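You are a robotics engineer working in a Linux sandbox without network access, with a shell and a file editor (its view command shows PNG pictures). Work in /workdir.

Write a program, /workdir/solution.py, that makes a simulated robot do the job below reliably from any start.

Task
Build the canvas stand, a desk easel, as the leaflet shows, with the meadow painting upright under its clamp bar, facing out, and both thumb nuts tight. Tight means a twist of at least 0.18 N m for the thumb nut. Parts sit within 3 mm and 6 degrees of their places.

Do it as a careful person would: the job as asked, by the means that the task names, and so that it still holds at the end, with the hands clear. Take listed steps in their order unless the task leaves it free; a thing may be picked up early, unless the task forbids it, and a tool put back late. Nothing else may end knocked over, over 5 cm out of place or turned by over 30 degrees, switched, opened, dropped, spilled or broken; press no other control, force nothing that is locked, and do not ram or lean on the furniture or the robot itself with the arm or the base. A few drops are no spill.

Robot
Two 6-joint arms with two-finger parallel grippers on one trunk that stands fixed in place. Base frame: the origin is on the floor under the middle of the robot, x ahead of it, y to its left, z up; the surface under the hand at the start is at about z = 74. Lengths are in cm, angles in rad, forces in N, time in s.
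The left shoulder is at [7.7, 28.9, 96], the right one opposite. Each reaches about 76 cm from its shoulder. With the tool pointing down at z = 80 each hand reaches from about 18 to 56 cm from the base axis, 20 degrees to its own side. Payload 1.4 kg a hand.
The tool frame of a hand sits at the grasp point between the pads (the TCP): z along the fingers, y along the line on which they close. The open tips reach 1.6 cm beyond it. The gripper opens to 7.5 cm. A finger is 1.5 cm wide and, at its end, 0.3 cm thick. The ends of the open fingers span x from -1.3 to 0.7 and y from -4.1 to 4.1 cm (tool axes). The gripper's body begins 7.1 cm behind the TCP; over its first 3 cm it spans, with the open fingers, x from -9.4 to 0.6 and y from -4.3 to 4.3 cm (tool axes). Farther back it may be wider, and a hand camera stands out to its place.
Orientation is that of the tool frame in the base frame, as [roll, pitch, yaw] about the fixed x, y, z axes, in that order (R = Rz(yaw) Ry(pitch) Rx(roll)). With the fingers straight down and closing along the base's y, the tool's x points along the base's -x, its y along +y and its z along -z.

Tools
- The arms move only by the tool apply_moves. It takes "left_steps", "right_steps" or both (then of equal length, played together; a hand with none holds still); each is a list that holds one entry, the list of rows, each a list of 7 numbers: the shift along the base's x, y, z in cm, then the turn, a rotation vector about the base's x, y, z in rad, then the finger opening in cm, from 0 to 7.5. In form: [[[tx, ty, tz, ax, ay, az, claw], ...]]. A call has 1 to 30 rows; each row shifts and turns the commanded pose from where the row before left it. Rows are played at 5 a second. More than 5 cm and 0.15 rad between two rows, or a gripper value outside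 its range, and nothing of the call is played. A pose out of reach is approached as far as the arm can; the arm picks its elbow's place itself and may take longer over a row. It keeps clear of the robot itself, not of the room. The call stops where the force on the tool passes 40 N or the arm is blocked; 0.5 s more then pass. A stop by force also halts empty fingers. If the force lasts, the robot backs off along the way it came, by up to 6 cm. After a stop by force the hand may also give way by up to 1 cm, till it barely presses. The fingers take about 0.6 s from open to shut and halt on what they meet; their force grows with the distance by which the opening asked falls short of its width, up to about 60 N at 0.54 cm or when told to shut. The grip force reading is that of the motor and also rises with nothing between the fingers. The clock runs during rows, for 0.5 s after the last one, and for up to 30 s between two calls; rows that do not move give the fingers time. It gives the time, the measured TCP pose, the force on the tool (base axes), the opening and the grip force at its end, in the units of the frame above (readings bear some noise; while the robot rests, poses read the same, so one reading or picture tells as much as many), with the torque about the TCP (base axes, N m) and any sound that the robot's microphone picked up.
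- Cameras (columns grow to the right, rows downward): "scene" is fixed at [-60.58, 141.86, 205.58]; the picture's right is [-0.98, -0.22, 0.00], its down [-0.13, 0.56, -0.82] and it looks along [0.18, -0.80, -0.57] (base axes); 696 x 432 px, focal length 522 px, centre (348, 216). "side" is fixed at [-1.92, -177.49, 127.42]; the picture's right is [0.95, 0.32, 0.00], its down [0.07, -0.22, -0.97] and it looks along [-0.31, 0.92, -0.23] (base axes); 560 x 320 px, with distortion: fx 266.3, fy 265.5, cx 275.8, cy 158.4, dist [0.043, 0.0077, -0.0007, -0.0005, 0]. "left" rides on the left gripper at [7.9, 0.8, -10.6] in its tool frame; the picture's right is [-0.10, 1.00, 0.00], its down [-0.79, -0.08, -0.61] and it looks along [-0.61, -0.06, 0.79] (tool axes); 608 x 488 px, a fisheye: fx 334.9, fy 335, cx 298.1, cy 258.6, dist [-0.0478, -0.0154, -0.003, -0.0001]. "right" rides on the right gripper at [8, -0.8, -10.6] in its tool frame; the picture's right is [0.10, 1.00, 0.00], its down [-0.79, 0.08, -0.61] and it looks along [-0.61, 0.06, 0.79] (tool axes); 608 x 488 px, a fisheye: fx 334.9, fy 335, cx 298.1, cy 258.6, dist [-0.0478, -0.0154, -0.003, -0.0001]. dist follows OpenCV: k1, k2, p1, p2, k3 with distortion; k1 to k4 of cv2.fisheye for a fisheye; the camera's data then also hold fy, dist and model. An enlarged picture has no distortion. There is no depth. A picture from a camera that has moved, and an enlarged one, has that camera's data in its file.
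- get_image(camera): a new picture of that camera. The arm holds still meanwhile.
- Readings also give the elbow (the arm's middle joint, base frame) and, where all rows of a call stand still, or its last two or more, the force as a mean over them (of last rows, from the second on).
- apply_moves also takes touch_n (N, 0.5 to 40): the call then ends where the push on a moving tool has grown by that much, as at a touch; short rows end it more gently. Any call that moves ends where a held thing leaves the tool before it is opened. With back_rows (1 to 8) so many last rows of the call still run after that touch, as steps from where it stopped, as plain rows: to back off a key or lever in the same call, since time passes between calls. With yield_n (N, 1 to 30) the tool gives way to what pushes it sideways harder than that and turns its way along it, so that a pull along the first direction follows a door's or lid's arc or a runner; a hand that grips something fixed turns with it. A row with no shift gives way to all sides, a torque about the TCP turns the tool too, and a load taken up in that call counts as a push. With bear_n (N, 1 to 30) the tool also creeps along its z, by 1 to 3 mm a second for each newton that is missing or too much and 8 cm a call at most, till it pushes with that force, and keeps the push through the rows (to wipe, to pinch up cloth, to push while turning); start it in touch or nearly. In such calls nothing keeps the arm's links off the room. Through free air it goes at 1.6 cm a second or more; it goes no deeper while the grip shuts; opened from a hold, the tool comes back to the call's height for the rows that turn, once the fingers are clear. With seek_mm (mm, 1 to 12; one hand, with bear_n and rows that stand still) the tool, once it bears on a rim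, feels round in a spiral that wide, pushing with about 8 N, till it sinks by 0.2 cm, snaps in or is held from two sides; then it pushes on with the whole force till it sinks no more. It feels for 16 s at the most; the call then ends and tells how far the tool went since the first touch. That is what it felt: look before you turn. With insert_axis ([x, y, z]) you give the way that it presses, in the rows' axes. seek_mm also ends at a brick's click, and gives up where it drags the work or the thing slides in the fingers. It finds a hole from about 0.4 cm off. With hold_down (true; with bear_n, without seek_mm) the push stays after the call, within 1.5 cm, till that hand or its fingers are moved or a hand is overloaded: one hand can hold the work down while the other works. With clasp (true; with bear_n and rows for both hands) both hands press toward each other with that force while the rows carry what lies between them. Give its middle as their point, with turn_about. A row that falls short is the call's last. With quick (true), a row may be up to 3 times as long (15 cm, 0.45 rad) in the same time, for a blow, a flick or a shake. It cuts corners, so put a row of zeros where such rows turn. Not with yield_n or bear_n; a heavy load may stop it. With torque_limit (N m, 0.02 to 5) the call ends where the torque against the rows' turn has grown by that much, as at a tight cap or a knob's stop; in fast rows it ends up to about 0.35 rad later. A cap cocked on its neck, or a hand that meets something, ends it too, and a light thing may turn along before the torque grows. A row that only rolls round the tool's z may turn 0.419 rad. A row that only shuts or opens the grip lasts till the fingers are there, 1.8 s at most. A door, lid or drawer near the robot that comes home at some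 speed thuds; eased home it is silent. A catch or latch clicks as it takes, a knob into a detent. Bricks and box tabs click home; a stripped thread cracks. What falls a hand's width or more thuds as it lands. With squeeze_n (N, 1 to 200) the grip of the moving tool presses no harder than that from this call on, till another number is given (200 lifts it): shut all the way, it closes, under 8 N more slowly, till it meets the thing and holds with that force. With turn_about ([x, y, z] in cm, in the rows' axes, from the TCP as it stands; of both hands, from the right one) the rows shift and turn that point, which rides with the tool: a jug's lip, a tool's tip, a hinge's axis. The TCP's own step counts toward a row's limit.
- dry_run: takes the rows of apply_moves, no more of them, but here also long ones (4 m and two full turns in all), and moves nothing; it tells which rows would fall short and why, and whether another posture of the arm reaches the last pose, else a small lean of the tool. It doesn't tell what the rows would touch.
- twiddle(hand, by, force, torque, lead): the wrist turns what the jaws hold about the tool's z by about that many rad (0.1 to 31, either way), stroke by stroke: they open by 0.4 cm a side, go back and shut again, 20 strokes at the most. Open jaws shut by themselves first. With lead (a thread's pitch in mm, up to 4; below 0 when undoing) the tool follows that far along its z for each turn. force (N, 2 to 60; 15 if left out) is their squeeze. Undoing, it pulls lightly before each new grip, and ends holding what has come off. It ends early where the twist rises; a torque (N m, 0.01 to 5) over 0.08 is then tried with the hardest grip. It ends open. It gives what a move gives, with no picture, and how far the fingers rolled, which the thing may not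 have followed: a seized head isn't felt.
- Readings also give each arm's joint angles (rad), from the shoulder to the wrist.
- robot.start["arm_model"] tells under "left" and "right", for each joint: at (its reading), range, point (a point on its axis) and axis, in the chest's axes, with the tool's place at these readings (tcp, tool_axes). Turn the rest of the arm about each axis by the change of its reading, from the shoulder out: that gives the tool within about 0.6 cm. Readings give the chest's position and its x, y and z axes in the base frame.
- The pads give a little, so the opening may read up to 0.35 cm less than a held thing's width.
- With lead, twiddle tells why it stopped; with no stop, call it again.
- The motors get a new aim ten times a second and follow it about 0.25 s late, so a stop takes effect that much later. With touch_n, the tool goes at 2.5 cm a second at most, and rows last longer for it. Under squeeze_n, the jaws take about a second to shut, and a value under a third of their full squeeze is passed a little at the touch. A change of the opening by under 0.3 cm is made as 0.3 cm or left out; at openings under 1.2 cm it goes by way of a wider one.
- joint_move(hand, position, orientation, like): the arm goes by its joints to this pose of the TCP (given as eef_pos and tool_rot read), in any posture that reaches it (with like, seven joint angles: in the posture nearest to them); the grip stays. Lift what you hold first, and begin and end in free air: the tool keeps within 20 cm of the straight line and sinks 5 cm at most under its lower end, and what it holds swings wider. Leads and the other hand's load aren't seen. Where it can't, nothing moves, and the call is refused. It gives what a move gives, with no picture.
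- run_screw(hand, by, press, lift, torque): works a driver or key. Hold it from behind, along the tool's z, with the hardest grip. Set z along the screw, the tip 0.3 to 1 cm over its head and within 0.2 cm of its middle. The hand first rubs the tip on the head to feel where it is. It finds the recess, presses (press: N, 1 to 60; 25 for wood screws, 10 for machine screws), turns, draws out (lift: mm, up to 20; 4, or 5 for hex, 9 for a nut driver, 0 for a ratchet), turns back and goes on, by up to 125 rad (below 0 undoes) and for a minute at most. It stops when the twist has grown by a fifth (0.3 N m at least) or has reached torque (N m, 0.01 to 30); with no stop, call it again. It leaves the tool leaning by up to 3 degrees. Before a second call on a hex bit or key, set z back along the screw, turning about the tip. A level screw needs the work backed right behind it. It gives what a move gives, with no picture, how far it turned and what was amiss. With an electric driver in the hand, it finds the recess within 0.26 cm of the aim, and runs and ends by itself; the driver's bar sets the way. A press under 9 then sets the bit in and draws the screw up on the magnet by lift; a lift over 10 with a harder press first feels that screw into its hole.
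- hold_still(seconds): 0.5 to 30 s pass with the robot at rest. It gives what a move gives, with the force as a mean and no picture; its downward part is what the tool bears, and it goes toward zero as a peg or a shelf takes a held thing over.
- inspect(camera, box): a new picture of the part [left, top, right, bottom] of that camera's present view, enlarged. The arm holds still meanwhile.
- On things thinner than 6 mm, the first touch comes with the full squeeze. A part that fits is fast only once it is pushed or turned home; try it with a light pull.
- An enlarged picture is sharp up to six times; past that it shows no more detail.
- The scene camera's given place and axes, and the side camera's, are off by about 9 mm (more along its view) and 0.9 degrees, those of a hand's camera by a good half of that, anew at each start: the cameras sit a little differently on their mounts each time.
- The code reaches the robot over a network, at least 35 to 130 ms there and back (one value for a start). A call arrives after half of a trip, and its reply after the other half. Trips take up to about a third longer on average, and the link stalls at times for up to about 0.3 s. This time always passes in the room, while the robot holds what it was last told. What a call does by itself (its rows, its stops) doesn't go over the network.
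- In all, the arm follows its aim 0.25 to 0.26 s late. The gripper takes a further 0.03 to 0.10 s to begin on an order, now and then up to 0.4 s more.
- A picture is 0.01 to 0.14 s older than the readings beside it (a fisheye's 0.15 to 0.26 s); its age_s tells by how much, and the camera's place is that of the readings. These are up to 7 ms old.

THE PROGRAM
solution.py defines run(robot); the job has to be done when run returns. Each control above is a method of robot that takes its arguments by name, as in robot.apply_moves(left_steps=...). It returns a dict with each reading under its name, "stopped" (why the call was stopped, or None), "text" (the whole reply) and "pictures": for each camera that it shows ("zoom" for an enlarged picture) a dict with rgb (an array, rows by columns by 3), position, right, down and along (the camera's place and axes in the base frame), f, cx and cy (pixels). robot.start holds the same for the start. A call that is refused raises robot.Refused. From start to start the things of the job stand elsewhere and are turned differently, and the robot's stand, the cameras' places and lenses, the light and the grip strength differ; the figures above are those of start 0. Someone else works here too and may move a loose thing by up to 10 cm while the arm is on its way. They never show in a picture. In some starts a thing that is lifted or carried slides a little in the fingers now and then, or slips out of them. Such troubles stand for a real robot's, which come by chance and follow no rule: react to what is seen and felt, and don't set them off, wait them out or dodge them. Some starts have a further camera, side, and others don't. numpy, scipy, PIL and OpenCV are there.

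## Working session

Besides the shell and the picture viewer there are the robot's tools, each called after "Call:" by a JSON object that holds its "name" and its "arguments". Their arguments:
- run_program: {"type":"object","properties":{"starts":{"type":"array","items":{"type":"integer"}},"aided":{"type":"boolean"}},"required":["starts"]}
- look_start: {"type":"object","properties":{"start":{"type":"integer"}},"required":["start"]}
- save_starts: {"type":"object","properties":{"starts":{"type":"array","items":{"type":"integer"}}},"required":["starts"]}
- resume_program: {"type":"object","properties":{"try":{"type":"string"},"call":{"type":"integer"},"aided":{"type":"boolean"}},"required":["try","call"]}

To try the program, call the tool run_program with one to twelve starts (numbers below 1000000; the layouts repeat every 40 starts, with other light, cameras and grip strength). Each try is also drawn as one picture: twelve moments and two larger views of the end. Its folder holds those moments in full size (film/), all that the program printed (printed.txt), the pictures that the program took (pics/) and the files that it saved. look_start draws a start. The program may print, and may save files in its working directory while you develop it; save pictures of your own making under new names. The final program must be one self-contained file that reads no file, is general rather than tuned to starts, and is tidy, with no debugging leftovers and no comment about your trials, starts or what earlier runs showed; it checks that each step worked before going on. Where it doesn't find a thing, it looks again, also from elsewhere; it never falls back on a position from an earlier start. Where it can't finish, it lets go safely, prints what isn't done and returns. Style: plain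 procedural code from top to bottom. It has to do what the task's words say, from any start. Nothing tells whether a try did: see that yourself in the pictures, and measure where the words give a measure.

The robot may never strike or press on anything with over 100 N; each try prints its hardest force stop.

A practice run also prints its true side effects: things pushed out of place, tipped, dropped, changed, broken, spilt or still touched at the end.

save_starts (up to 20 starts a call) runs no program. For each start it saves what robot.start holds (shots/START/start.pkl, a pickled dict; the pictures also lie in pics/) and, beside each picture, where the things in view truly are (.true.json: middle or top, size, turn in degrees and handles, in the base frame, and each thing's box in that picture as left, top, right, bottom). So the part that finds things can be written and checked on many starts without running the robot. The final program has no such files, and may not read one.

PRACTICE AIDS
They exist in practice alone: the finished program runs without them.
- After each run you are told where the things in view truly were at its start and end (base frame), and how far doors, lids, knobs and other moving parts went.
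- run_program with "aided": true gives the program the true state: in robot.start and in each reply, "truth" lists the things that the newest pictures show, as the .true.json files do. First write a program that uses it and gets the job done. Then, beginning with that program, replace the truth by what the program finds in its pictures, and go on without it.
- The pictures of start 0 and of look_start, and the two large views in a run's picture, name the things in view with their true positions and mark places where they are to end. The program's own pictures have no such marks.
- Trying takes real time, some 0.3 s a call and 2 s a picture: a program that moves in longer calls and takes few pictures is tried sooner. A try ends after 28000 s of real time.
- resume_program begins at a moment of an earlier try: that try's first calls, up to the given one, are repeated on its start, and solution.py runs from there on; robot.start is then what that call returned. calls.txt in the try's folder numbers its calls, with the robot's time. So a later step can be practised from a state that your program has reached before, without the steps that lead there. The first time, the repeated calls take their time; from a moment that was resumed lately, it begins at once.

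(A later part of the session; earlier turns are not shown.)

```bash
cd /workdir; cat src/6_*.py src/6b_*.py src/7_*.py
```

```text
# ------------------------------------------------------------------------------------ reach and room

TRUNK = shape([box(at(3, 0, 82), (28, 87, 10), None), box(at(-5, 0, 100), (10, 10, 120), None),
               box(at(6, 30, 94), (11, 11, 16), None), box(at(6, -30, 94), (11, 11, 16), None),
               box(at(65, 76, 88), (60, 16, 28), None), box(at(65, -76, 88), (60, 16, 28), None)])
BALL_SLACK = np.r_[0.3 * (HAND_BALLS[:, 4] == 0), [0.8] * len(ARM_BALLS)]
FLOOR_CREDIT = np.r_[0.15 * (HAND_BALLS[:, 2] > 0), [0] * len(ARM_BALLS)]  # fingertips may go nearer to the table
OUTER_BALLS = np.r_[np.arange(len(HAND_BALLS)), np.arange(4, len(ARM_BALLS)) + len(HAND_BALLS)]
HORIZON = 4.0
HOME = {hand: np.array([0.55 * SIDE[hand], -0.55, 1.95, 1.25, 0, 0]) for hand in HANDS}


def reach(hand, T):
    """True joint angles for tool poses, and the room (about in rad) that is left to the arm's limits."""
    offsets, _, flange = S.x[ARM_SLOT[hand]].reshape(6, 6)[:3]
    joints, stretch = arm_joints(true_root(hand), T @ inv(nudge(flange)))
    read = joints - offsets
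    return joints, np.minimum(np.minimum(read - JOINT_LOW, JOINT_HIGH - read).min(-1), stretch / 5)


def layout(*without):
    """Shapes and world poses of the things that lie or stand about."""
    return [(form_of(name), where(name)) for name, thing in S.things.items()
            if name not in without and thing.parent not in (*HANDS, *without)]


def stand_before(name, site):
    """Shapes and world poses of the stand at a site, as it is when this part's turn comes."""
    earlier = list(SEATS)[:list(SEATS).index(name)] if name in SEATS else []
    return [(form_of("base"), site)] + [(form_of(part), site @ SEATS[part][0]) for part in earlier]


def gap_to(form, T, points, radii=0.0):
    """How far balls stay from a thing, up to the horizon."""
    radii, gaps = np.broadcast_to(radii, points.shape[:-1]), np.full(points.shape[:-1], HORIZON)
    near = length(points - placed(T, form.middle[None])) < form.reach + HORIZON + radii
    gaps[near] = np.minimum(depth_to(T @ form.poses, form.half, form.corner, points[near]).min(0) - radii[near], HORIZON)
    return gaps.min(-1)


def arm_gap(hand, joints, opening, world):
    """How far an arm stays from the table, the trunk and the things."""
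    centres, radii = ball_centres(hand, joints, opening)[..., OUTER_BALLS, :], (BALL_RADII + BALL_SLACK)[OUTER_BALLS]
    gaps = [(centres[..., 2] - TABLE_Z - radii + FLOOR_CREDIT[OUTER_BALLS]).min(-1), gap_to(TRUNK, EYE, centres, radii)]
    return np.minimum.reduce(gaps + [gap_to(form, T, centres, radii) for form, T in world])


def thing_gap(name, poses, world):
    """How far a thing in each of these poses stays from the trunk and the other things."""
    form = form_of(name)
    skin = placed(poses, form.skin[::2])
    gaps = gap_to(TRUNK, EYE, skin)
    for other, T in world:
        near = length(placed(poses, form.middle[None]) - placed(T, other.middle[None]))[..., 0] \
            < form.reach + other.reach + HORIZON
        if near.any():
            theirs = placed(inv(poses[near]) @ T, other.skin[::3])
            gaps[near] = np.minimum.reduce([gaps[near], gap_to(other, T, skin[near]), gap_to(form, EYE, theirs)])
    return gaps


def bulk(hand, joints, load=True):
    """An arm and what it holds as balls: centres and radii."""
    centres = [ball_centres(hand, joints, S.arm[hand].opening)]
    for name in children(hand) if load else ():
        centres.append(placed(arm_frames(true_root(hand), joints)[-1] @ S.things[name].pose, form_of(name).skin[::6]))
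    centres = np.concatenate(centres, -2)
    return centres, np.r_[BALL_RADII, np.zeros(centres.shape[-2] - len(BALL_RADII))]


def balls_gap(mine, my_radii, theirs, their_radii):
    squares = dot(mine, mine)[..., None] + dot(theirs, theirs)[..., None, :] - 2 * mine @ np.swapaxes(theirs, -1, -2)
    return ((np.sqrt(np.maximum(squares, 0)) - their_radii).min(-1) - my_radii).min(-1)


def mutual_gap(hand, joints, others):
    """How far an arm stays from the other arm in any of the given postures."""
    mine = bulk(hand, joints)
    return np.minimum.reduce([balls_gap(*mine, *bulk(OTHER[hand], other)) for other in np.atleast_2d(others)])


def travel_gap(hand, joints, world):
    """The least gap of an arm with its load in these postures."""
    gaps = np.minimum(arm_gap(hand, joints, S.arm[hand].opening, world),
                      mutual_gap(hand, joints, true_joints(OTHER[hand])) - 2)
    for name in children(hand):
        poses = arm_frames(true_root(hand), joints)[-1] @ S.things[name].pose
        skin = placed(poses, form_of(name).skin[::3])
        links = ball_centres(hand, joints, 0)[..., len(HAND_BALLS):len(HAND_BALLS) + 9, :]
        gaps = np.minimum.reduce([gaps, thing_gap(name, poses, world), skin[..., 2].min(-1) - TABLE_Z,
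                                  length(skin[..., None, :] - links[..., None, :, :]).min((-1, -2)) - 4.5])
    return gaps


def route(hand, goal, margin=2.5):
    """Joint waypoints from where the arm is to the goal, clear of everything; None if none is found."""
    world, start = layout(), true_joints(hand)
    ends = travel_gap(hand, np.array([start, goal]), world)

    def free(a, b):
        way = np.linspace(a, b, int(np.abs(b - a).max() / 0.025) + 2)
        need = np.minimum.reduce([margin + 0 * way[:, 0], ends[0] - 0.3 + 6 * np.abs(way - start).max(1),
                                  ends[1] - 0.3 + 6 * np.abs(way - goal).max(1)])
        return all((travel_gap(hand, way[part], world) >= need[part]).all()
                   for part in (slice(2, None, 5), slice(None)) if len(way[part]))

    def effort(a, b):
        return length((a - b) * (1.5, 1.5, 1.2, 0.7, 0.7, 0.5))

    if free(start, goal):
        return np.array([goal])
    count = 500
    vias = start + S.random.uniform(0, 1, (count, 1)) * (goal - start) + S.random.uniform(0, 1, (count, 1)) * (
        S.random.normal(size=(count, 6)) * 0.6 - (0, 0.7, 0, 0, 0, 0))
    vias = np.clip(vias, JOINT_LOW + 0.2 + (0, 0.4, 0.5, 0, 0, 0), JOINT_HIGH - 0.2)
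    vias = vias[travel_gap(hand, vias, world) > margin + 0.5]
    onward, backward = [], []
    for via in vias[np.argsort(effort(start, vias) + effort(vias, goal))][:150:2]:
        reached, reaches = free(start, via), free(via, goal)
        if reached and reaches:
            return np.array([via, goal])
        onward += [via] * reached
        backward += [via] * reaches
    pairs = sorted(((a, b) for a in onward for b in backward), key=lambda pair: effort(*pair))
    for a, b in pairs[:40]:
        if free(a, b):
            return np.array([a, b, goal])
    return None


# ------------------------------------------------------------------------------------ grips

HAND_GAP = 2.5
PLAY, RELEASE = 1.8, 1.2  # the fingers open this much wider than a thing, to take it and to leave it
SQUEEZE = {"nut": 30, "cup": 15, "painting": 30}
ALL_ROUND = np.arange(24) * PI / 12
FROM_ABOVE = PI + np.arange(8) * PI / 18


def grips_across(axis, width, anchors, angles=ALL_ROUND, aside=PAD[0]):
    """Tool poses that close along one axis of a thing, with the pads' tips at the anchors."""
    k, angle, spin = grid(range(len(anchors[0])), angles, (0, PI))
    across = (turn(2, -PI / 2), EYE, turn(0, PI / 2))[axis]
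    poses = at(*np.array(anchors)[:, k]) @ across @ turn(1, angle) @ turn(2, spin) @ at(-aside, 0, -PAD[2])
    return poses, np.full(len(poses), float(width))


def with_raised(form, poses, width):
    """Adds the same grips raised as far as the table demands, for each way the thing can lie."""
    T = np.array(form.lies)[:, None] @ poses
    height = placed(T, gripper_points(width + PLAY))[..., 2] - (BALL_RADII + BALL_SLACK - FLOOR_CREDIT)[:len(HAND_BALLS)]
    lift = TABLE_Z + 0.45 - height.min(-1)
    keep = (np.abs(T[..., 2, 1]) < 0.1) & (lift > 0.05) & (lift < 1.3)
    raised = inv(np.array(form.lies))[:, None] @ at(z=lift) @ T
    return np.concatenate([poses, raised[keep]]), np.r_[width, np.broadcast_to(width, keep.shape)[keep]]


def grip_set(kind, weight, *groups):
    """All grips of a thing that give the pads enough hold, each with a cost for its weakness."""
    form, squeeze = SHAPES[kind], SQUEEZE.get(kind, 55)
    poses, width = with_raised(form, *(np.concatenate(parts) for parts in zip(*groups)))
    x, z = grid(np.arange(-1.1, 0.6, 0.2), np.arange(-1.1, 1.6, 0.2))
    pad = np.stack([x, 0 * x, z], -1)
    touch = np.ones((len(poses), len(pad)), bool)
    for side in (-1, 1):
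        points = placed(poses @ at(y=side * (width / 2 - 0.15)), pad)
        touch &= depth_to(form.poses, form.half, form.corner, points).min(-2) < 0
    count = touch.sum(1) + 1e-9
    centre = touch @ pad / count[:, None]
    radius = (touch * length(pad - centre[:, None])).sum(1) / count + 1e-3
    lever = length((placed(inv(poses), form.middle[None])[:, 0] - centre) * (1, 0, 1))
    cost = 10 / count + weight * lever / (radius * squeeze)
    palm = gap_to(form, EYE, placed(poses, gripper_points(np.minimum(width + PLAY, 7.5))), HAND_BALLS[:, 3])
    keep = (count > 15) & (cost < 1.8) & (palm > 0.6)
    return SimpleNamespace(pose=poses[keep], width=width[keep], cost=cost[keep], least=0.35,
                           number=np.arange(keep.sum()))


def bar_grips(kind, weight, places):
    form = SHAPES[kind]
    (_, wide, thick), (_, y, z) = 2 * form.half[0], form.poses[0][:3, 3]
    return grip_set(kind, weight, grips_across(1, wide, grid(places, [y], [z])), grips_across(2, thick, grid(places, [y], [z])))


def all_grips():
    socket_tops = placed(RISE, np.array([[-6, 0, -2.2], [6, 0, -2.2]])).T
    return {
        "base": grip_set("base", 4, grips_across(0, 3.6, socket_tops)),
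        "upright": grip_set("upright", 0.25, grips_across(0, 2.0, grid([0], [0], (6, 8, 10.5))),
                            grips_across(0, 1.4, grid([0], [0], (14, 19))), grips_across(1, 1.2, grid([0], [0], (8, 15)))),
        "ledge": bar_grips("ledge", 1.0, (-8.8, -7.8, -4, 0, 4, 7.8, 8.8)),
        "back rail": bar_grips("back rail", 0.45, (0, 3.5, 5.5, 6.7)),
        "clamp bar": bar_grips("clamp bar", 0.8, (-6.7, -4, 0, 4, 6.7)),
        "head rail": bar_grips("head rail", 0.3, (0, 3.5, 6.7)),
        "nut": grip_set("nut", 0.3, grips_across(1, 2.6, grid([0], [0], [1.1]), FROM_ABOVE, 0),
                        grips_across(1, 2.6, grid([0], [0], [0.9]), ALL_ROUND[:10:3], 0), grips_across(2, 1.4, grid([0], [0], [0.7]))),
        "cup": grip_set("cup", 0.3, grips_across(1, 3.7, grid([0], [0], (2.1, 3)), ALL_ROUND[:13]),
                        grips_across(2, 4.2, grid([0], [0], [2.1]))),
        "painting": grip_set("painting", 0.8, grips_across(1, 1.6, grid((-7, -3, 0, 3, 7), [0], (10.9, 11.7))),
                             grips_across(1, 1.6, grid((-7.5, 7.5), [0], (5.5, 8.5)))),
    }


GRIPS = all_grips()


def few(grips, extra, count=None):
    """A varied handful of the cheapest grips, with an extra cost added."""
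    cost = grips.cost + extra
    k = np.argsort(cost + S.random.uniform(0, 0.6, len(cost)))[:np.isfinite(cost).sum()][:count]
    return SimpleNamespace(pose=grips.pose[k], width=grips.width[k], cost=cost[k], least=grips.least, number=grips.number[k])


def present_grip(name):
    """The grip that a hand has on a thing; it is judged less strictly than one that is only planned."""
    return SimpleNamespace(pose=inv(S.things[name].pose)[None], width=np.array([S.arm[S.things[name].parent].opening]),
                           cost=np.zeros(1), least=0.02, number=np.zeros(1, int))


def backed(T, distance, upward=0.8):
    """Tool poses drawn back and up from a grip, in the plane of the fingers."""
    y, z = T[..., :3, 1], T[..., :3, 2]
    return at(*np.moveaxis(distance * unit(upward * (Z - y * y[..., 2:]) - z), -1, 0)) @ T


def path_cost(hand, poses, opening, world, least):
    """Cost of taking the tool through each column of poses; infinite where it cannot go.
    Without a world only the arm's reach is judged."""
    joints, room = reach(hand, poses)
    room = np.where(np.abs(np.diff(joints, axis=0)).max((0, -1)) < 1.2, room.min(0), 0)
    cost = np.where(room > least / 6, 0.08 / np.maximum(room, 0.05), np.inf)
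    for station in joints if world is not None else ():
        left = np.isfinite(cost)
        gap = arm_gap(hand, station[left], np.broadcast_to(np.minimum(opening, 7.5), cost.shape)[left], world)
        cost[left] += np.where(gap > least, 0.3 / len(joints) / np.maximum(gap, 0.3), np.inf)
    return cost


def table_cost(hand, name, T, world, grips):
    """Cost of picking up or putting down a thing at T, for each twin turn and grip."""
    poses = T[..., None, None, :, :] @ form_of(name).twins[:, None] @ grips.pose
    cost = path_cost(hand, np.stack([poses, backed(poses, 5), at(z=4.5) @ poses]), grips.width + PLAY, world, grips.least)
    return cost + np.where(np.abs(poses[..., 2, 1]) < 0.15, 0, np.inf)


TIPS = np.arange(8) * 0.14


def tipping(T, grip, angle, share):
    """Tool poses that tip the painting, standing at T, toward the robot by an angle while the fingers close.
    The hand keeps its own tilt; the painting turns about the near edge of its rest until the two agree."""
    facing = np.sign(T[0, 1])
    hinge, pads = at(0, -3 * facing, -REST_FLOOR), at(*np.moveaxis(placed(grip, PAD[None])[..., 0, :], -1, 0))
    return (T @ hinge @ turn(0, facing * angle * share) @ inv(hinge)
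            @ pads @ turn(0, facing * angle * (1 - share)) @ inv(pads) @ grip)


def tipping_cost(hand, T, world, grips):
    """Cost of taking the painting out of its rest, for each angle of tipping and grip."""
    first, last = (tipping(T, grips.pose, TIPS[:, None], share) for share in (0, 1))
    poses = np.stack([first, backed(first, 5), last, last @ inv(grips.pose) @ at(z=4.5) @ grips.pose])
    cost = path_cost(hand, poses, grips.width + PLAY + 3 * TIPS[:, None], world, grips.least)
    from_above = (grips.pose[:, 2, 2] < -0.8) & (grips.pose[:, 2, 3] > 11)
    return cost + np.where(from_above | (TIPS[:, None] == 0), 2.5 * TIPS[:, None], np.inf)


def seat_path(name):
    """Poses, relative to its seat, that a part passes on its way there; the first is the seat itself."""
    entry = SEATS[name][1][0]
    if KINDS[name] == "nut":
        return at(z=[0, 0, 0.5, 1, entry + 1]) @ turn(2, np.array([0, -0.9, 0, 0.9, 0]))
    return at(y=-2.5 * (name == "painting") * np.array([0, 0, 1]), z=[0, entry / 2, entry + 3])


def seat_cost(hand, name, base, world, grips):
    """Cost of mounting a part on the base, for each twin turn and grip."""
    path = (base @ SEATS[name][0] @ seat_path(name))[:, None, None] @ form_of(name).twins[:, None] @ grips.pose
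    screwed = KINDS[name] == "nut"
    cost = path_cost(hand, np.concatenate([backed(path[:1], 2 if screwed else 5), path]), grips.width + RELEASE, world, grips.least)
    return cost + np.where(screwed & (grips.pose[:, 2, 2] > -0.99), np.inf, 0)


def hands_gap(mine, my_width, theirs, their_width):
    """About how far apart two hands stay with these grips, as one comes in and the other leaves."""
    some = slice(len(HAND_BALLS) - 1, 0, -3)
    a, b = ([placed(poses @ at(z=back), gripper_points(width + PLAY)[..., some, :]) for back in (0, -5)]
            for poses, width in ((mine, my_width), (theirs, their_width)))
    return np.minimum.reduce([balls_gap(a[i], HAND_BALLS[some, 3], b[j], HAND_BALLS[some, 3])
                              for i, j in ((0, 0), (0, 1), (1, 0))]) - 0.5


def plan_handover(name, giver, offered, asked):
    """Where in the air the other hand can take a thing over.  Returns the cost, the giver's grip number,
    the thing's pose, and the twin turn and grip number of the taker."""
    form, taker, count, world = form_of(name), OTHER[giver], 2500, layout(name)
    twin, a, b = grid(range(min(len(form.twins), 2)), range(len(offered.cost)), range(len(asked.cost)))
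    for keep in (2500, 24):
        cost = offered.cost[a] + asked.cost[b]
        if keep < 100 and len(a):
            gap = hands_gap(offered.pose[a], offered.width[a], form.twins[twin] @ asked.pose[b], asked.width[b])
            cost = cost + np.where(gap > HAND_GAP, 1 / np.maximum(gap, 1), np.inf)
        order = np.argsort(cost + S.random.uniform(0, 1, len(cost)))[:min(keep, np.isfinite(cost).sum())]
        twin, a, b, cost = twin[order], a[order], b[order], cost[order]
    if not len(a):
        return (np.inf,)
    poses = at(*S.random.uniform((26, -28, 88), (54, 28, 118), (count, 3)).T)
    poses[:, :3, :3] = Rotation.from_quat(S.random.normal(size=(count, 4))).as_matrix()
    poses = poses @ at(*-form.middle)
    mine, theirs = (np.stack([grips, grips @ at(z=-5)]) for grips in (offered.pose[a], form.twins[twin] @ asked.pose[b]))
    total = cost + sum(path_cost(hand, poses[:, None] @ way[:, None], 0, None, 0.8) for hand, way in ((giver, mine), (taker, theirs)))
    for p, k in zip(*np.unravel_index(np.argsort(total, None)[:min(100, np.isfinite(total).sum())], total.shape)):
        my_joints, their_joints = reach(giver, poses[p] @ mine[:, k])[0], reach(taker, poses[p] @ theirs[:, k])[0]
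        my_opening, their_opening = offered.width[a[k]] + PLAY, asked.width[b[k]] + PLAY
        gaps = balls_gap(ball_centres(giver, my_joints[:, None], my_opening), BALL_RADII,
                         ball_centres(taker, their_joints, their_opening), BALL_RADII)
        if min(gaps.min(), arm_gap(giver, my_joints, my_opening, world).min(), arm_gap(taker, their_joints, their_opening, world).min(),
               thing_gap(name, poses[p][None], world)[0], placed(poses[p], form.skin)[:, 2].min() - TABLE_Z - 3) > HAND_GAP:
            return total[p, k], offered.number[a[k]], poses[p], twin[k], asked.number[b[k]]
    return (np.inf,)


# ------------------------------------------------------------------------------------ moving and looking

def note(reply):
    S.reply = reply
    for hand in HANDS:
        if hand + "_joint angles" in reply:
            note_joints(hand, read_joints(reply, hand))
            S.arm[hand].opening = reply[hand + "_grip_width"]
    return reply


def check_hold(hand):
    for name in children(hand):
        if S.arm[hand].opening < 0.5:
            forget(name)
            raise Trouble(f"the {name} left the fingers")


def play(hand, steps, **options):
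    """Play rows of shift and turn.  Returns why they were cut short, or None."""
    rows = [[float(v) for v in (*step, S.arm[hand].claw)] for step in steps]
    for first in range(0, len(rows), 30):
        stopped = note(S.robot.apply_moves(**{hand + "_steps": [rows[first:first + 30]]}, **options))["stopped"]
        check_hold(hand)
        if stopped:
            return stopped
    return None


def follow(hand, path, pace=1.0, **options):
    """Move through true joint waypoints, counted from where the arm is; pace 1 is 3 cm a row."""
    arm, path = S.arm[hand], np.vstack([true_joints(hand), path])
    way = np.vstack([np.linspace(a, b, int(np.abs(b - a).max() / 0.01) + 2) for a, b in zip(path, path[1:])])
    way += arm.joints - path[0]
    poses = arm_frames(arm.root, way)[-1]
    far, angle = apart(poses[:-1], poses[1:])
    effort = np.r_[0, np.cumsum(np.maximum.reduce([far / 3, angle / 0.1, np.abs(np.diff(way, axis=0)).max(1) / 0.12]))]
    count = int(effort[-1] / pace) + 1
    speeds = np.r_[0.4, 0.7, np.ones(count - 1), 0.6, 0.3] if count > 3 else np.ones(count)
    marks = np.r_[0, np.cumsum(speeds)] / speeds.sum() * effort[-1]
    poses = arm_frames(arm.root, np.stack([np.interp(marks, effort, angles) for angles in way.T], 1))[-1]
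    steps = np.hstack([np.diff(poses[:, :3, 3], axis=0), step_of(poses[1:] @ inv(poses[:-1]))[:, :3]])
    return play(hand, np.vstack([steps, np.zeros((1 + (count > 3), 6))]), **options)


def straight(hand, goal, pace=0.5, start=None, **options):
    """One straight move of the tool toward a true pose, reckoned from where it is or from a given start."""
    start = where(hand) if start is None else start
    far, angle = apart(start, goal)
    joints, room = reach(hand, between(start, goal, np.linspace(0, 1, int(max(far, 20 * angle)) + 2)))
    if room.min() < min(room[0], 0) - 0.06:
        raise Trouble(f"the {hand} hand cannot reach there")
    return follow(hand, joints[1:] - joints[0] + true_joints(hand), pace, **options)


def glide(hand, goal, pace=0.5, within=0.15, tries=3, tip=ZERO):
    """Move straight to a pose and trim what the soft joints leave over; tip is the point that counts."""
    for _ in range(tries):
        stopped = straight(hand, goal, pace)
        far, angle = apart(where(hand) @ at(*tip), goal @ at(*tip))
        if stopped:
            raise Trouble(f"the {hand} hand was stopped: {stopped}")
        if far < within and angle < 0.003 + within / 12:
            break
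    return far


def travel(hand, goal, pace=1.0):
    """Go to true joint angles by a free way; the other arm makes room if it has to."""
    other = OTHER[hand]
    for attempt in range(4):
        blocked = mutual_gap(hand, np.linspace(true_joints(hand), goal, 12), true_joints(other)).min() < 5
        if (blocked or attempt) and not children(other) and np.abs(true_joints(other) - HOME[other]).max() > 0.2:
            way = route(other, HOME[other])
            if way is not None:
                follow(other, way, 1.3)
        way = route(hand, goal, 2.5 if attempt < 2 else 1.2)
        if way is not None:
            stopped = follow(hand, way, pace if children(hand) else 1.3)
            for name in children(hand):
                loosen(name, slack(name) / 4)
            if np.abs(true_joints(hand) - goal).max() < 0.12:
                return
            if stopped:
                raise Trouble(f"the {hand} hand was stopped: {stopped}")
    raise Trouble(f"no free way was found for the {hand} hand")


def set_claw(hand, opening, squeeze=200):
    S.arm[hand].claw = float(np.clip(opening, 0, 7.5))
    play(hand, np.zeros((1, 6)), squeeze_n=squeeze)


def snap(hand, focus=None, radius=None):
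    """A picture from a hand's camera; with a focus, an enlarged one of the ball round that point."""
    if focus is None:
        return prepare(hand, S.robot.get_image(camera=hand)["pictures"][hand])
    lens, seen = S.robot.start["pictures"][hand], placed(inv(camera_chain(hand, S.x)[0]), focus[None])[0]
    half = int(np.clip(lens["f"] * radius / length(seen), 50, 200))
    u, v = np.clip(project(lens, seen), half, np.array(lens["rgb"].shape[1::-1]) - half - 1).astype(int).tolist()
    return prepare(hand, S.robot.inspect(camera=hand, box=[u - half, v - half, u + half, v + half])["pictures"]["zoom"])


def chart_table(pic):
    """Add what a picture shows of the table top to its map."""
    seen = placed(inv(camera_chain(pic.hand, S.x)[0]), S.floor)
    spots = cell(pic, project(pic.lens, seen))
    shown = (pic.cover[spots] > 100) & (seen[:, 2] > 0) & ~claimed(pic, S.things)[spots]
    S.grey_votes += shown * (pic.odds[0][spots] - 0.6)


def table_margin(points):
    """How far points lie inside the table's outline."""
    top = cv2.morphologyEx((S.grey_votes > 0.1).reshape(MAP_CELLS).astype(np.uint8), cv2.MORPH_OPEN, np.ones((5, 5)))
    _, labels, stats, _ = cv2.connectedComponentsWithStats(top)
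    inside = S.floor[labels.ravel() == 1 + stats[1:, cv2.CC_STAT_AREA].argmax(), :2]
    corners = cv2.convexHull(inside.astype(np.float32))[:, 0]
    inward = unit(np.roll(corners, -1, 0) - corners)[:, ::-1] * (-1, 1)
    return (points[..., :2] @ inward.T - dot(corners, inward)).min(-1)


MAP_CELLS = (85, 151)
```

```bash
cd /workdir; cat src/8_*.py
```

```text
# ------------------------------------------------------------------------------------ finding things

def gaze(hand, eye, target, roll):
    """Tool poses that put the hand's camera at the eye with the target in the free part of its picture."""
    outward = unit((eye - S.arm[hand].root[:3, 3]) * (1, 1, 0))
    return aimed(eye, target - eye, -Z - outward) @ turn(2, roll) @ turn(1, 0.28) @ at(*-S.arm[hand].mount[:3, 3])


def look(hand, focus=None, radius=None):
    """Take a picture and update the belief.  A thing that is missing from its place is searched for."""
    pic = snap(hand, focus, radius)
    pic.shares = absorb(pic)
    for name, share in pic.shares.items():
        thing = S.things[name]
        if share > GOOD + 0.1:
            thing.trust = min(thing.trust + 1, 2)
        elif share < 0.3 and thing.parent == "table" and focus is None and shown_share(pic, name) > 0.5:
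            thing.trust -= 1 + (share < 0.12)
            if thing.trust < 0 and not children(name):
                forget(name)
    if focus is None:
        search(pic, [name for name in KINDS if name not in S.things or S.things[name].trust <= 0])
        chart_table(pic)
    return pic


def search(pic, names):
    for name in names:
        if name != "rest":
            discover(pic, name, name in S.handled)
        elif "painting" in S.things and "painting" not in S.handled:
            settle(pic, name, where("painting") @ at(z=-REST_FLOOR))


def viewpoints(hand, points, distances, heights, busy):
    """Postures, best first, from which a hand's camera sees the points while the other arm is in the busy postures."""
    count, focus = 2500, points.mean(0)
    bearing, height, far, roll = S.random.uniform(*zip((-PI, PI), heights, distances, (-1.5, 1.5)), (count, 4)).T
    eyes = focus + far[:, None] * np.stack([np.cos(bearing) * np.cos(height), np.sin(bearing) * np.cos(height), np.sin(height)], -1)
    joints, room = reach(hand, gaze(hand, eyes, focus, roll))
    keep = np.nonzero(room > 0.12)[0][:400]
    keep = keep[arm_gap(hand, joints[keep], S.arm[hand].opening, layout()) > 2.6]
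    keep = keep[mutual_gap(hand, joints[keep], busy) > 4.5]
    balls, solids, scores = ball_centres(OTHER[hand], busy[0], S.arm[OTHER[hand]].opening), scenery(S.x), []
    for eye in eyes[keep]:
        sight = unit(points - eye)
        ahead = np.minimum((balls - eye) @ sight.T, length(points - eye))
        covered = (length(eye + ahead[..., None] * sight - balls[:, None]) < BALL_RADII[:, None] + 0.2).any(0)
        scores.append(np.mean(~covered & ~hidden(solids, eye, points - 1.5 * sight)))
    return joints[keep], eyes[keep], np.array(scores) + 0.1 * np.minimum(room[keep], 0.3)


def go_to_best(hand, postures, scores):
    """Move to the best posture that has a free way; tells whether there was one."""
    for k in np.argsort(-scores)[:4]:
        way = route(hand, postures[k])
        if way is not None:
            follow(hand, way, 1.3)
            return True
    return False


def view(place):
    """Look at a place on the table from above, with a hand that is free."""
    for hand in sorted(HANDS, key=lambda hand: -SIDE[hand] * place[1] + S.random.normal(0, 12)):
        if not children(hand):
            set_claw(hand, 7.5)
            points = np.append(place[:2], TABLE_Z + 1.5) + S.random.uniform(-4, 4, (12, 3)) * (1, 1, 0)
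            postures, eyes, scores = viewpoints(hand, points, (25, 48), (0.6, 1.5), true_joints(OTHER[hand])[None])
            if go_to_best(hand, postures, scores + S.random.uniform(0, 0.3, len(scores))):
                return look(hand)
    return None


def find(name):
    """See to it that a thing's place is known, looking from more and more places."""
    for attempt in range(24):
        if name in S.things and S.things[name].trust > 0:
            return
        if name in S.things:
            view(middle_of(name))
        elif name in S.last_seen and attempt < 5:
            view(S.last_seen[name] + S.random.normal(0, 2 * attempt, 3))
        else:
            view(np.array([(68, 36, 54)[attempt % 3], (-30, 0, 30, -45, -12, 15, 45)[attempt % 7], TABLE_Z]))
    raise Trouble(f"the {name} was not found")


def survey():
    """Look over the table from several sides with each hand, to find the things and to learn the arms' errors."""
    for hand in HANDS:
        pic = prepare(hand, S.robot.start["pictures"][hand])
        commit(*fit(pic, [hand], S.x, (28, 20, 14, 9, 6, 4, 3, 2))[:2])
        travel(hand, reach(hand, at(z=6) @ where(hand))[0])
    views = (((20, 14, 113), (50, 5), 0), ((22, 30, 116), (68, 20), 0), ((26, 44, 110), (44, 36), 0.1),
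             ((36, 26, 116), (45, 5), 1.0), ((28, 0, 108), (48, -12), -0.6), ((34, 8, 114), (52, 16), -1.3),
             ((20, 22, 100), (58, 0), 0.4))
    for hand in HANDS:
        travel(OTHER[hand], HOME[OTHER[hand]])
        for eye, target, roll in views:
            mirror = np.array([1, SIDE[hand], 1])
            joints = reach(hand, gaze(hand, eye * mirror, (*target, TABLE_Z) * mirror, roll * SIDE[hand]))[0]
            travel(hand, np.clip(joints, JOINT_LOW + 0.12, JOINT_HIGH - 0.12))
            look(hand)


# ------------------------------------------------------------------------------------ handling things

def holder(name):
    """The hand that holds a thing, or None."""
    return S.things[name].parent if name in S.things and S.things[name].parent in HANDS else None


def tool_for(name, T):
    """The tool pose that brings a held thing to T."""
    return T @ inv(S.things[name].pose)


def close_on(hand, name, twin, k, tip=0.0):
    """Bring the open fingers round a thing by sight and close them, with its grip number k."""
    grips, resting = GRIPS[KINDS[name]], not holder(name)
    grip, width = grips.pose[k], grips.width[k]
    retwin(name, form_of(name).twins[twin])
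    planned = tipping(where(name), grip, tip, 0)
    away = backed(planned, 5, 0.8 * resting)
    set_claw(hand, width + PLAY + 3 * tip)
    travel(hand, reach(hand, away)[0])
    for distance in (0.8, 0):
        share = look(hand).shares.get(name, 1)
        goal = tipping(where(name), grip, tip, 0) if name in S.things else EYE
        if (share < 0.35 and distance and resting) or apart(goal, planned)[0] > 1.5 or apart(goal, planned)[1] > 0.2:
            if name in S.things:
                S.things[name].trust = min(S.things[name].trust, int(share > GOOD))
            glide(hand, away, tries=1)
            raise Trouble(f"the {name} is not where it was")
        glide(hand, backed(goal, distance, 0.8 * resting), tip=PAD)
    S.handled.add(name)
    T = where(name)
    for share in (0.2, 0.4, 0.6, 0.8, 1) if tip else ():
        S.arm[hand].claw = width + 0.9 + 3.2 * tip * (1 - share)
        straight(hand, tipping(T, grip, tip, share), 0.15)
    set_claw(hand, 0, SQUEEZE.get(KINDS[name], 200))
    if not -0.5 < S.arm[hand].opening - width < 0.3:
        set_claw(hand, width + PLAY + 3 * tip)
        loosen(name, slack(name))
        glide(hand, away, tries=1)
        look(hand)
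        raise Trouble(f"the fingers did not close on the {name}")
    offset = step_of(inv(where(hand)) @ where(name) @ grip) * (0, 1, 0, 1, 0, 1) * (tip == 0)
    put(name, hand, where(hand) @ nudge(offset) @ inv(grip), np.zeros((6, 6)))
    loosen(name, slack(name) / 4 + shifted(spread(0.025, 0.05), grip))


def take(hand, name, way, k):
    """Pick a thing up; way is the number of its twin turn or, for the painting, of the angle of tipping."""
    if name == "painting":
        close_on(hand, name, 0, k, TIPS[way])
        glide(hand, tool_for(name, where(name) @ at(z=4.5)), 0.2, tries=1)
    else:
        close_on(hand, name, way, k)
        glide(hand, at(z=4.5) @ where(hand), tries=1)
    look(hand)


def hand_over(name, T, twin, k):
    """Hold a thing out at T and take it with the other hand."""
    giver = holder(name)
    travel(giver, reach(giver, tool_for(name, T))[0])
    look(giver)
    close_on(OTHER[giver], name, twin, k)
    set_claw(giver, S.arm[giver].opening + PLAY)
    glide(giver, where(giver) @ at(z=-5), tries=1)
    look(OTHER[giver])


def let_go(name, parent, T, covariance, distance=5):
    """Open the fingers, leave the thing at T to its new parent and draw the hand back."""
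    hand = holder(name)
    put(name, parent, T, covariance)
    set_claw(hand, S.arm[hand].opening + RELEASE + 0.1)
    glide(hand, backed(where(hand), distance), tries=1)
    look(hand)


def put_down(name, spot):
    """Set a held thing on the table."""
    hand = holder(name)
    spot = spot @ form_of(name).twins[table_cost(hand, name, spot, layout(), present_grip(name)).argmin()]
    travel(hand, reach(hand, tool_for(name, at(z=4.5) @ spot))[0])
    for height in (0.8, 0):
        look(hand)
        if height and thing_gap(name, spot[None], layout())[0] < 0.5:
            raise Trouble(f"the place for the {name} is taken")
        glide(hand, tool_for(name, at(z=height) @ spot), 0.3, tries=1 + (height > 0))
    lie = at(*(middle_of(name) - placed(spot, form_of(name).middle[None])[0])[:2]) @ spot
    let_go(name, "table", lie, table_spread(lie, 0.05, 0.4))


def free_spots(name, world):
    """Random poses in which a thing could lie on the table, clear of everything else."""
    form, count = form_of(name), 6000
    x, y, yaw = S.random.uniform((22, -58, -PI), (66, 58, PI), (count, 3)).T
    if name == "base":
        x[::4], y[::4] = S.random.normal(S.site[:2, 3], 2.5, (count // 4, 2)).T
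    lies = np.array(form.lies)[np.maximum(S.random.integers(-2 * len(form.lies), len(form.lies), count), 0)]
    spots = at(x, y) @ turn(2, yaw) @ lies
    spots = spots[table_margin(placed(spots, form.skin[::9])).min(-1) > (-2 if name == "base" else 0.5)]
    for other in world:
        spots = spots[gap_to(*other, placed(spots, form.skin[::9])) > 1.5]
    return spots[thing_gap(name, spots, world) > 1.5][:1500 // max(3, len(form.twins))]


def cheapest(name, spots, world, options):
    """For each spot the least cost at which one of the hands' grips can be used there, and that hand and grip."""
    totals, choices = [np.full((len(spots), 1), np.inf)], [(None, 0)]
    for hand, grips in options.items():
        if len(grips.cost) and len(spots):
            totals.append(table_cost(hand, name, spots, world, grips).min(1) + grips.cost)
            choices += [(hand, k) for k in grips.number]
    totals = np.hstack(totals)
    return totals.min(1), [choices[k] for k in totals.argmin(1)]


def plan_move(name, offered, wanted):
    """Where on the table to put a thing, held with an offered grip, so that a wanted or at least a better grip
    can be taken.  Returns the cost, the hand, its grip number and the spot."""
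    world, form, grips = layout(name), form_of(name), GRIPS[KINDS[name]]
    later = world + (stand_before(name, S.site) if name != "base" else [])
    spots, offered = free_spots(name, later), {hand: few(offered[hand], 0, 18) for hand in offered}
    upright = np.array([table_cost(hand, name, at(36, 30 * SIDE[hand]) @ form.lies[0], [], grips).min(0) for hand in HANDS]).min(0)
    asked = {hand: few(grips, wanted[hand] + np.where(np.isfinite(upright), 0, np.inf), 16) for hand in HANDS}
    handy = 8 + 6 * (1 - (spots @ inv(form.lies[0]))[:, 2, 2]) + 0.1 * length(spots[:, :2, 3] - (36, 0))
    for now, then, keep in ((None, None, 60), (world, later, 1)):
        first, choices = cheapest(name, spots, now, offered)
        total = first + np.minimum(cheapest(name, spots, then, asked)[0], handy) + 0.1 * (HORIZON - thing_gap(name, spots, later))
        order = np.argsort(total)[:min(keep, np.isfinite(total).sum())]
        if not len(order):
            return (np.inf,)
        spots, handy, choice = spots[order], handy[order], choices[order[0]]
    return total.min(), *choice, spots[0]


def pick_costs(name, world):
    """For each hand the cost of picking the thing up where it is, for each way and grip."""
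    grips, T = GRIPS[KINDS[name]], where(name)
    luck = S.random.uniform(0, 0.03 + 0.15 * S.setbacks, len(grips.cost))
    return {hand: luck + (tipping_cost(hand, T, world, grips) if name == "painting" else table_cost(hand, name, T, world, grips))
            for hand in HANDS}


def can_pass(name):
    return KINDS[name] not in ("base", "nut", "cup")


def by_either_hand(name, wanted):
    """Costs of grips that are wanted or from which the thing can be passed on to a wanted one."""
    grips, costs = GRIPS[KINDS[name]], dict(wanted)
    for hand in HANDS if can_pass(name) else ():
        asked = few(grips, wanted[OTHER[hand]], 10)
        for twin in form_of(name).twins if len(asked.cost) else ():
            gap = hands_gap(grips.pose[:, None], grips.width[:, None], twin @ asked.pose, asked.width)
            costs[hand] = np.minimum(costs[hand], np.where(gap > HAND_GAP + 0.5, asked.cost + 1.5, np.inf).min(1))
    return costs


def next_move(name, offered, wanted):
    """The best way on for a thing that is not held with a wanted grip: (cost, hand, grip number, action, arguments)."""
    grips, plans, eased = GRIPS[KINDS[name]], [(np.inf,)], by_either_hand(name, wanted)
    for costs in (wanted, eased) if can_pass(name) else ():
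        for hand in offered if min(plan[0] for plan in plans) > 3.5 else ():
            cost, *plan = plan_handover(name, hand, offered[hand], few(grips, costs[OTHER[hand]]))
            plans += [(cost, hand, plan[0], hand_over, plan[1:])] if plan else []
    if name != "painting" and min(plan[0] for plan in plans) > 3.5:
        cost, *plan = plan_move(name, offered, eased)
        plans += [(cost + 0.5, *plan[:2], put_down, plan[2:])] if plan else []
    return min(plans, key=lambda plan: plan[0])


def fetch(name, use):
    """Get a thing into a hand with a grip that suits its use, passing or moving it about if need be.
    use(hand, grips) gives the cost of each grip."""
    grips = GRIPS[KINDS[name]]
    for _ in range(10):
        hand = holder(name)
        if hand and use(hand, present_grip(name)).min() < np.inf:
            return
        if not hand:
            find(name)
        wanted = {hand: use(hand, grips).min(0) for hand in HANDS}
        if hand:
            cost, *plan = next_move(name, {hand: present_grip(name)}, wanted)
            if not plan:
                break
            plan[2](name, *plan[3])
            continue
        picks = pick_costs(name, layout(name))
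        best = min(((picks[hand].min(0) + grips.cost + wanted[hand])[k], hand, k) for hand in HANDS for k in range(len(grips.cost)))
        if best[0] > 2.5:
            cost, *plan = next_move(name, {hand: few(grips, picks[hand].min(0)) for hand in HANDS}, wanted)
            best = (cost, *plan[:2]) if cost + 0.7 < best[0] else best
        if best[0] < np.inf:
            take(best[1], name, picks[best[1]][:, best[2]].argmin(), best[2])
        else:
            drag(name)
    raise Trouble(f"no suitable grip was found for the {name}")


def drag(name):
    raise Trouble(f"the {name} is out of reach")


# ------------------------------------------------------------------------------------ the building site

FIXED = ("leaflet", "painting", "rest")


def mounting_costs(name, site, world):
    return {hand: seat_cost(hand, name, site, world, GRIPS[KINDS[name]]).min(0) for hand in HANDS}


def loose_parts():
    return [name for name in SEATS if name != "painting" and name in S.things and S.things[name].parent == "table"]


def in_the_way(name, sites):
    return thing_gap("base", sites, [(form_of(name), where(name))]) < 1.6


def choose_site():
    """A pose for the base where the arms can reach every seat, the studs above all."""
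    x, y, swing, side = grid(np.arange(38, 51, 1.5), np.arange(10, 29, 2), (-0.12, 0, 0.12, 0.25, 0.4), (1, -1))
    sites = at(x, side * y, TABLE_Z) @ turn(2, PI / 2 - side * swing)
    fixed = [(form_of(name), where(name)) for name in FIXED if name in S.things]
    gap, margin = thing_gap("base", sites, fixed), table_margin(placed(sites, form_of("base").skin[::3])).min(-1)
    rough = 0.25 * (HORIZON - gap) + 0.4 * np.maximum(1 - margin, 0) + np.where((gap > 0.8) & (margin > -4), 0, np.inf)
    rough += 0.5 * sum(in_the_way(name, sites) for name in loose_parts())
    axial = few(GRIPS["nut"], np.where(GRIPS["nut"].pose[:, 2, 2] < -0.99, 0, np.inf), 1)
    for k in np.nonzero(np.isfinite(rough))[0]:
        rough[k] += sum(seat_cost(HANDS[int(side[k] < 0)], nut, sites[k], None, axial).min() for nut in ("nut 1", "nut 2"))
    best = (np.inf, None)
    for k in [k for s in (1, -1) for k in np.argsort(np.where(side == s, rough, np.inf))[:10:2] if np.isfinite(rough[k])]:
        cost = rough[k]
        for name in SEATS:
            world = fixed[:1 if name == "painting" else 3] + stand_before(name, sites[k])
            wanted = mounting_costs(name, sites[k], world)
            cost += min((wanted[hand] + GRIPS[KINDS[name]].cost).min() for hand in HANDS)
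            if name == "painting":
                cost += min(8, *(picks.min() for picks in pick_costs(name, world).values()))
        best = min(best, (cost, k), key=lambda option: option[0])
    if best[1] is None:
        raise Trouble("there is no room to build the stand within reach")
    return sites[best[1]]


def shut_in(name):
    """Whether a part can be picked up now but no longer once the stand is at its site."""
    now, later = (min(picks.min() for picks in pick_costs(name, world).values())
                  for world in (layout(name), layout(name, "base") + stand_before(name, S.site)))
    return now < np.inf and later == np.inf


def clear_site():
    """Move aside what lies on the site or would be shut in behind the stand."""
    for _ in range(14):
        names = [name for name in loose_parts() if in_the_way(name, S.site[None])[0] or shut_in(name)]
        if not names:
            return
        for name in names:
            picks = pick_costs(name, layout(name))
            wanted = by_either_hand(name, mounting_costs(name, S.site, stand_before(name, S.site)))
            cost, *plan = plan_move(name, {hand: few(GRIPS[KINDS[name]], picks[hand].min(0)) for hand in HANDS}, wanted)
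            if plan:
                hand, k, spot = plan
                take(hand, name, picks[hand][:, k].argmin(), k)
                put_down(name, spot)
                break
        else:
            break
    if any(in_the_way(name, S.site[None])[0] for name in loose_parts()):
        raise Trouble("the place for the base could not be cleared")


def place_base():
    """Set the base at a site where the stand can be built."""
    for name in ("base", "painting"):
        find(name)
    if S.site is None:
        S.site = choose_site()
    clear_site()
    fetch("base", lambda hand, grips: table_cost(hand, "base", S.site, layout("base"), grips))
    put_down("base", S.site)
```

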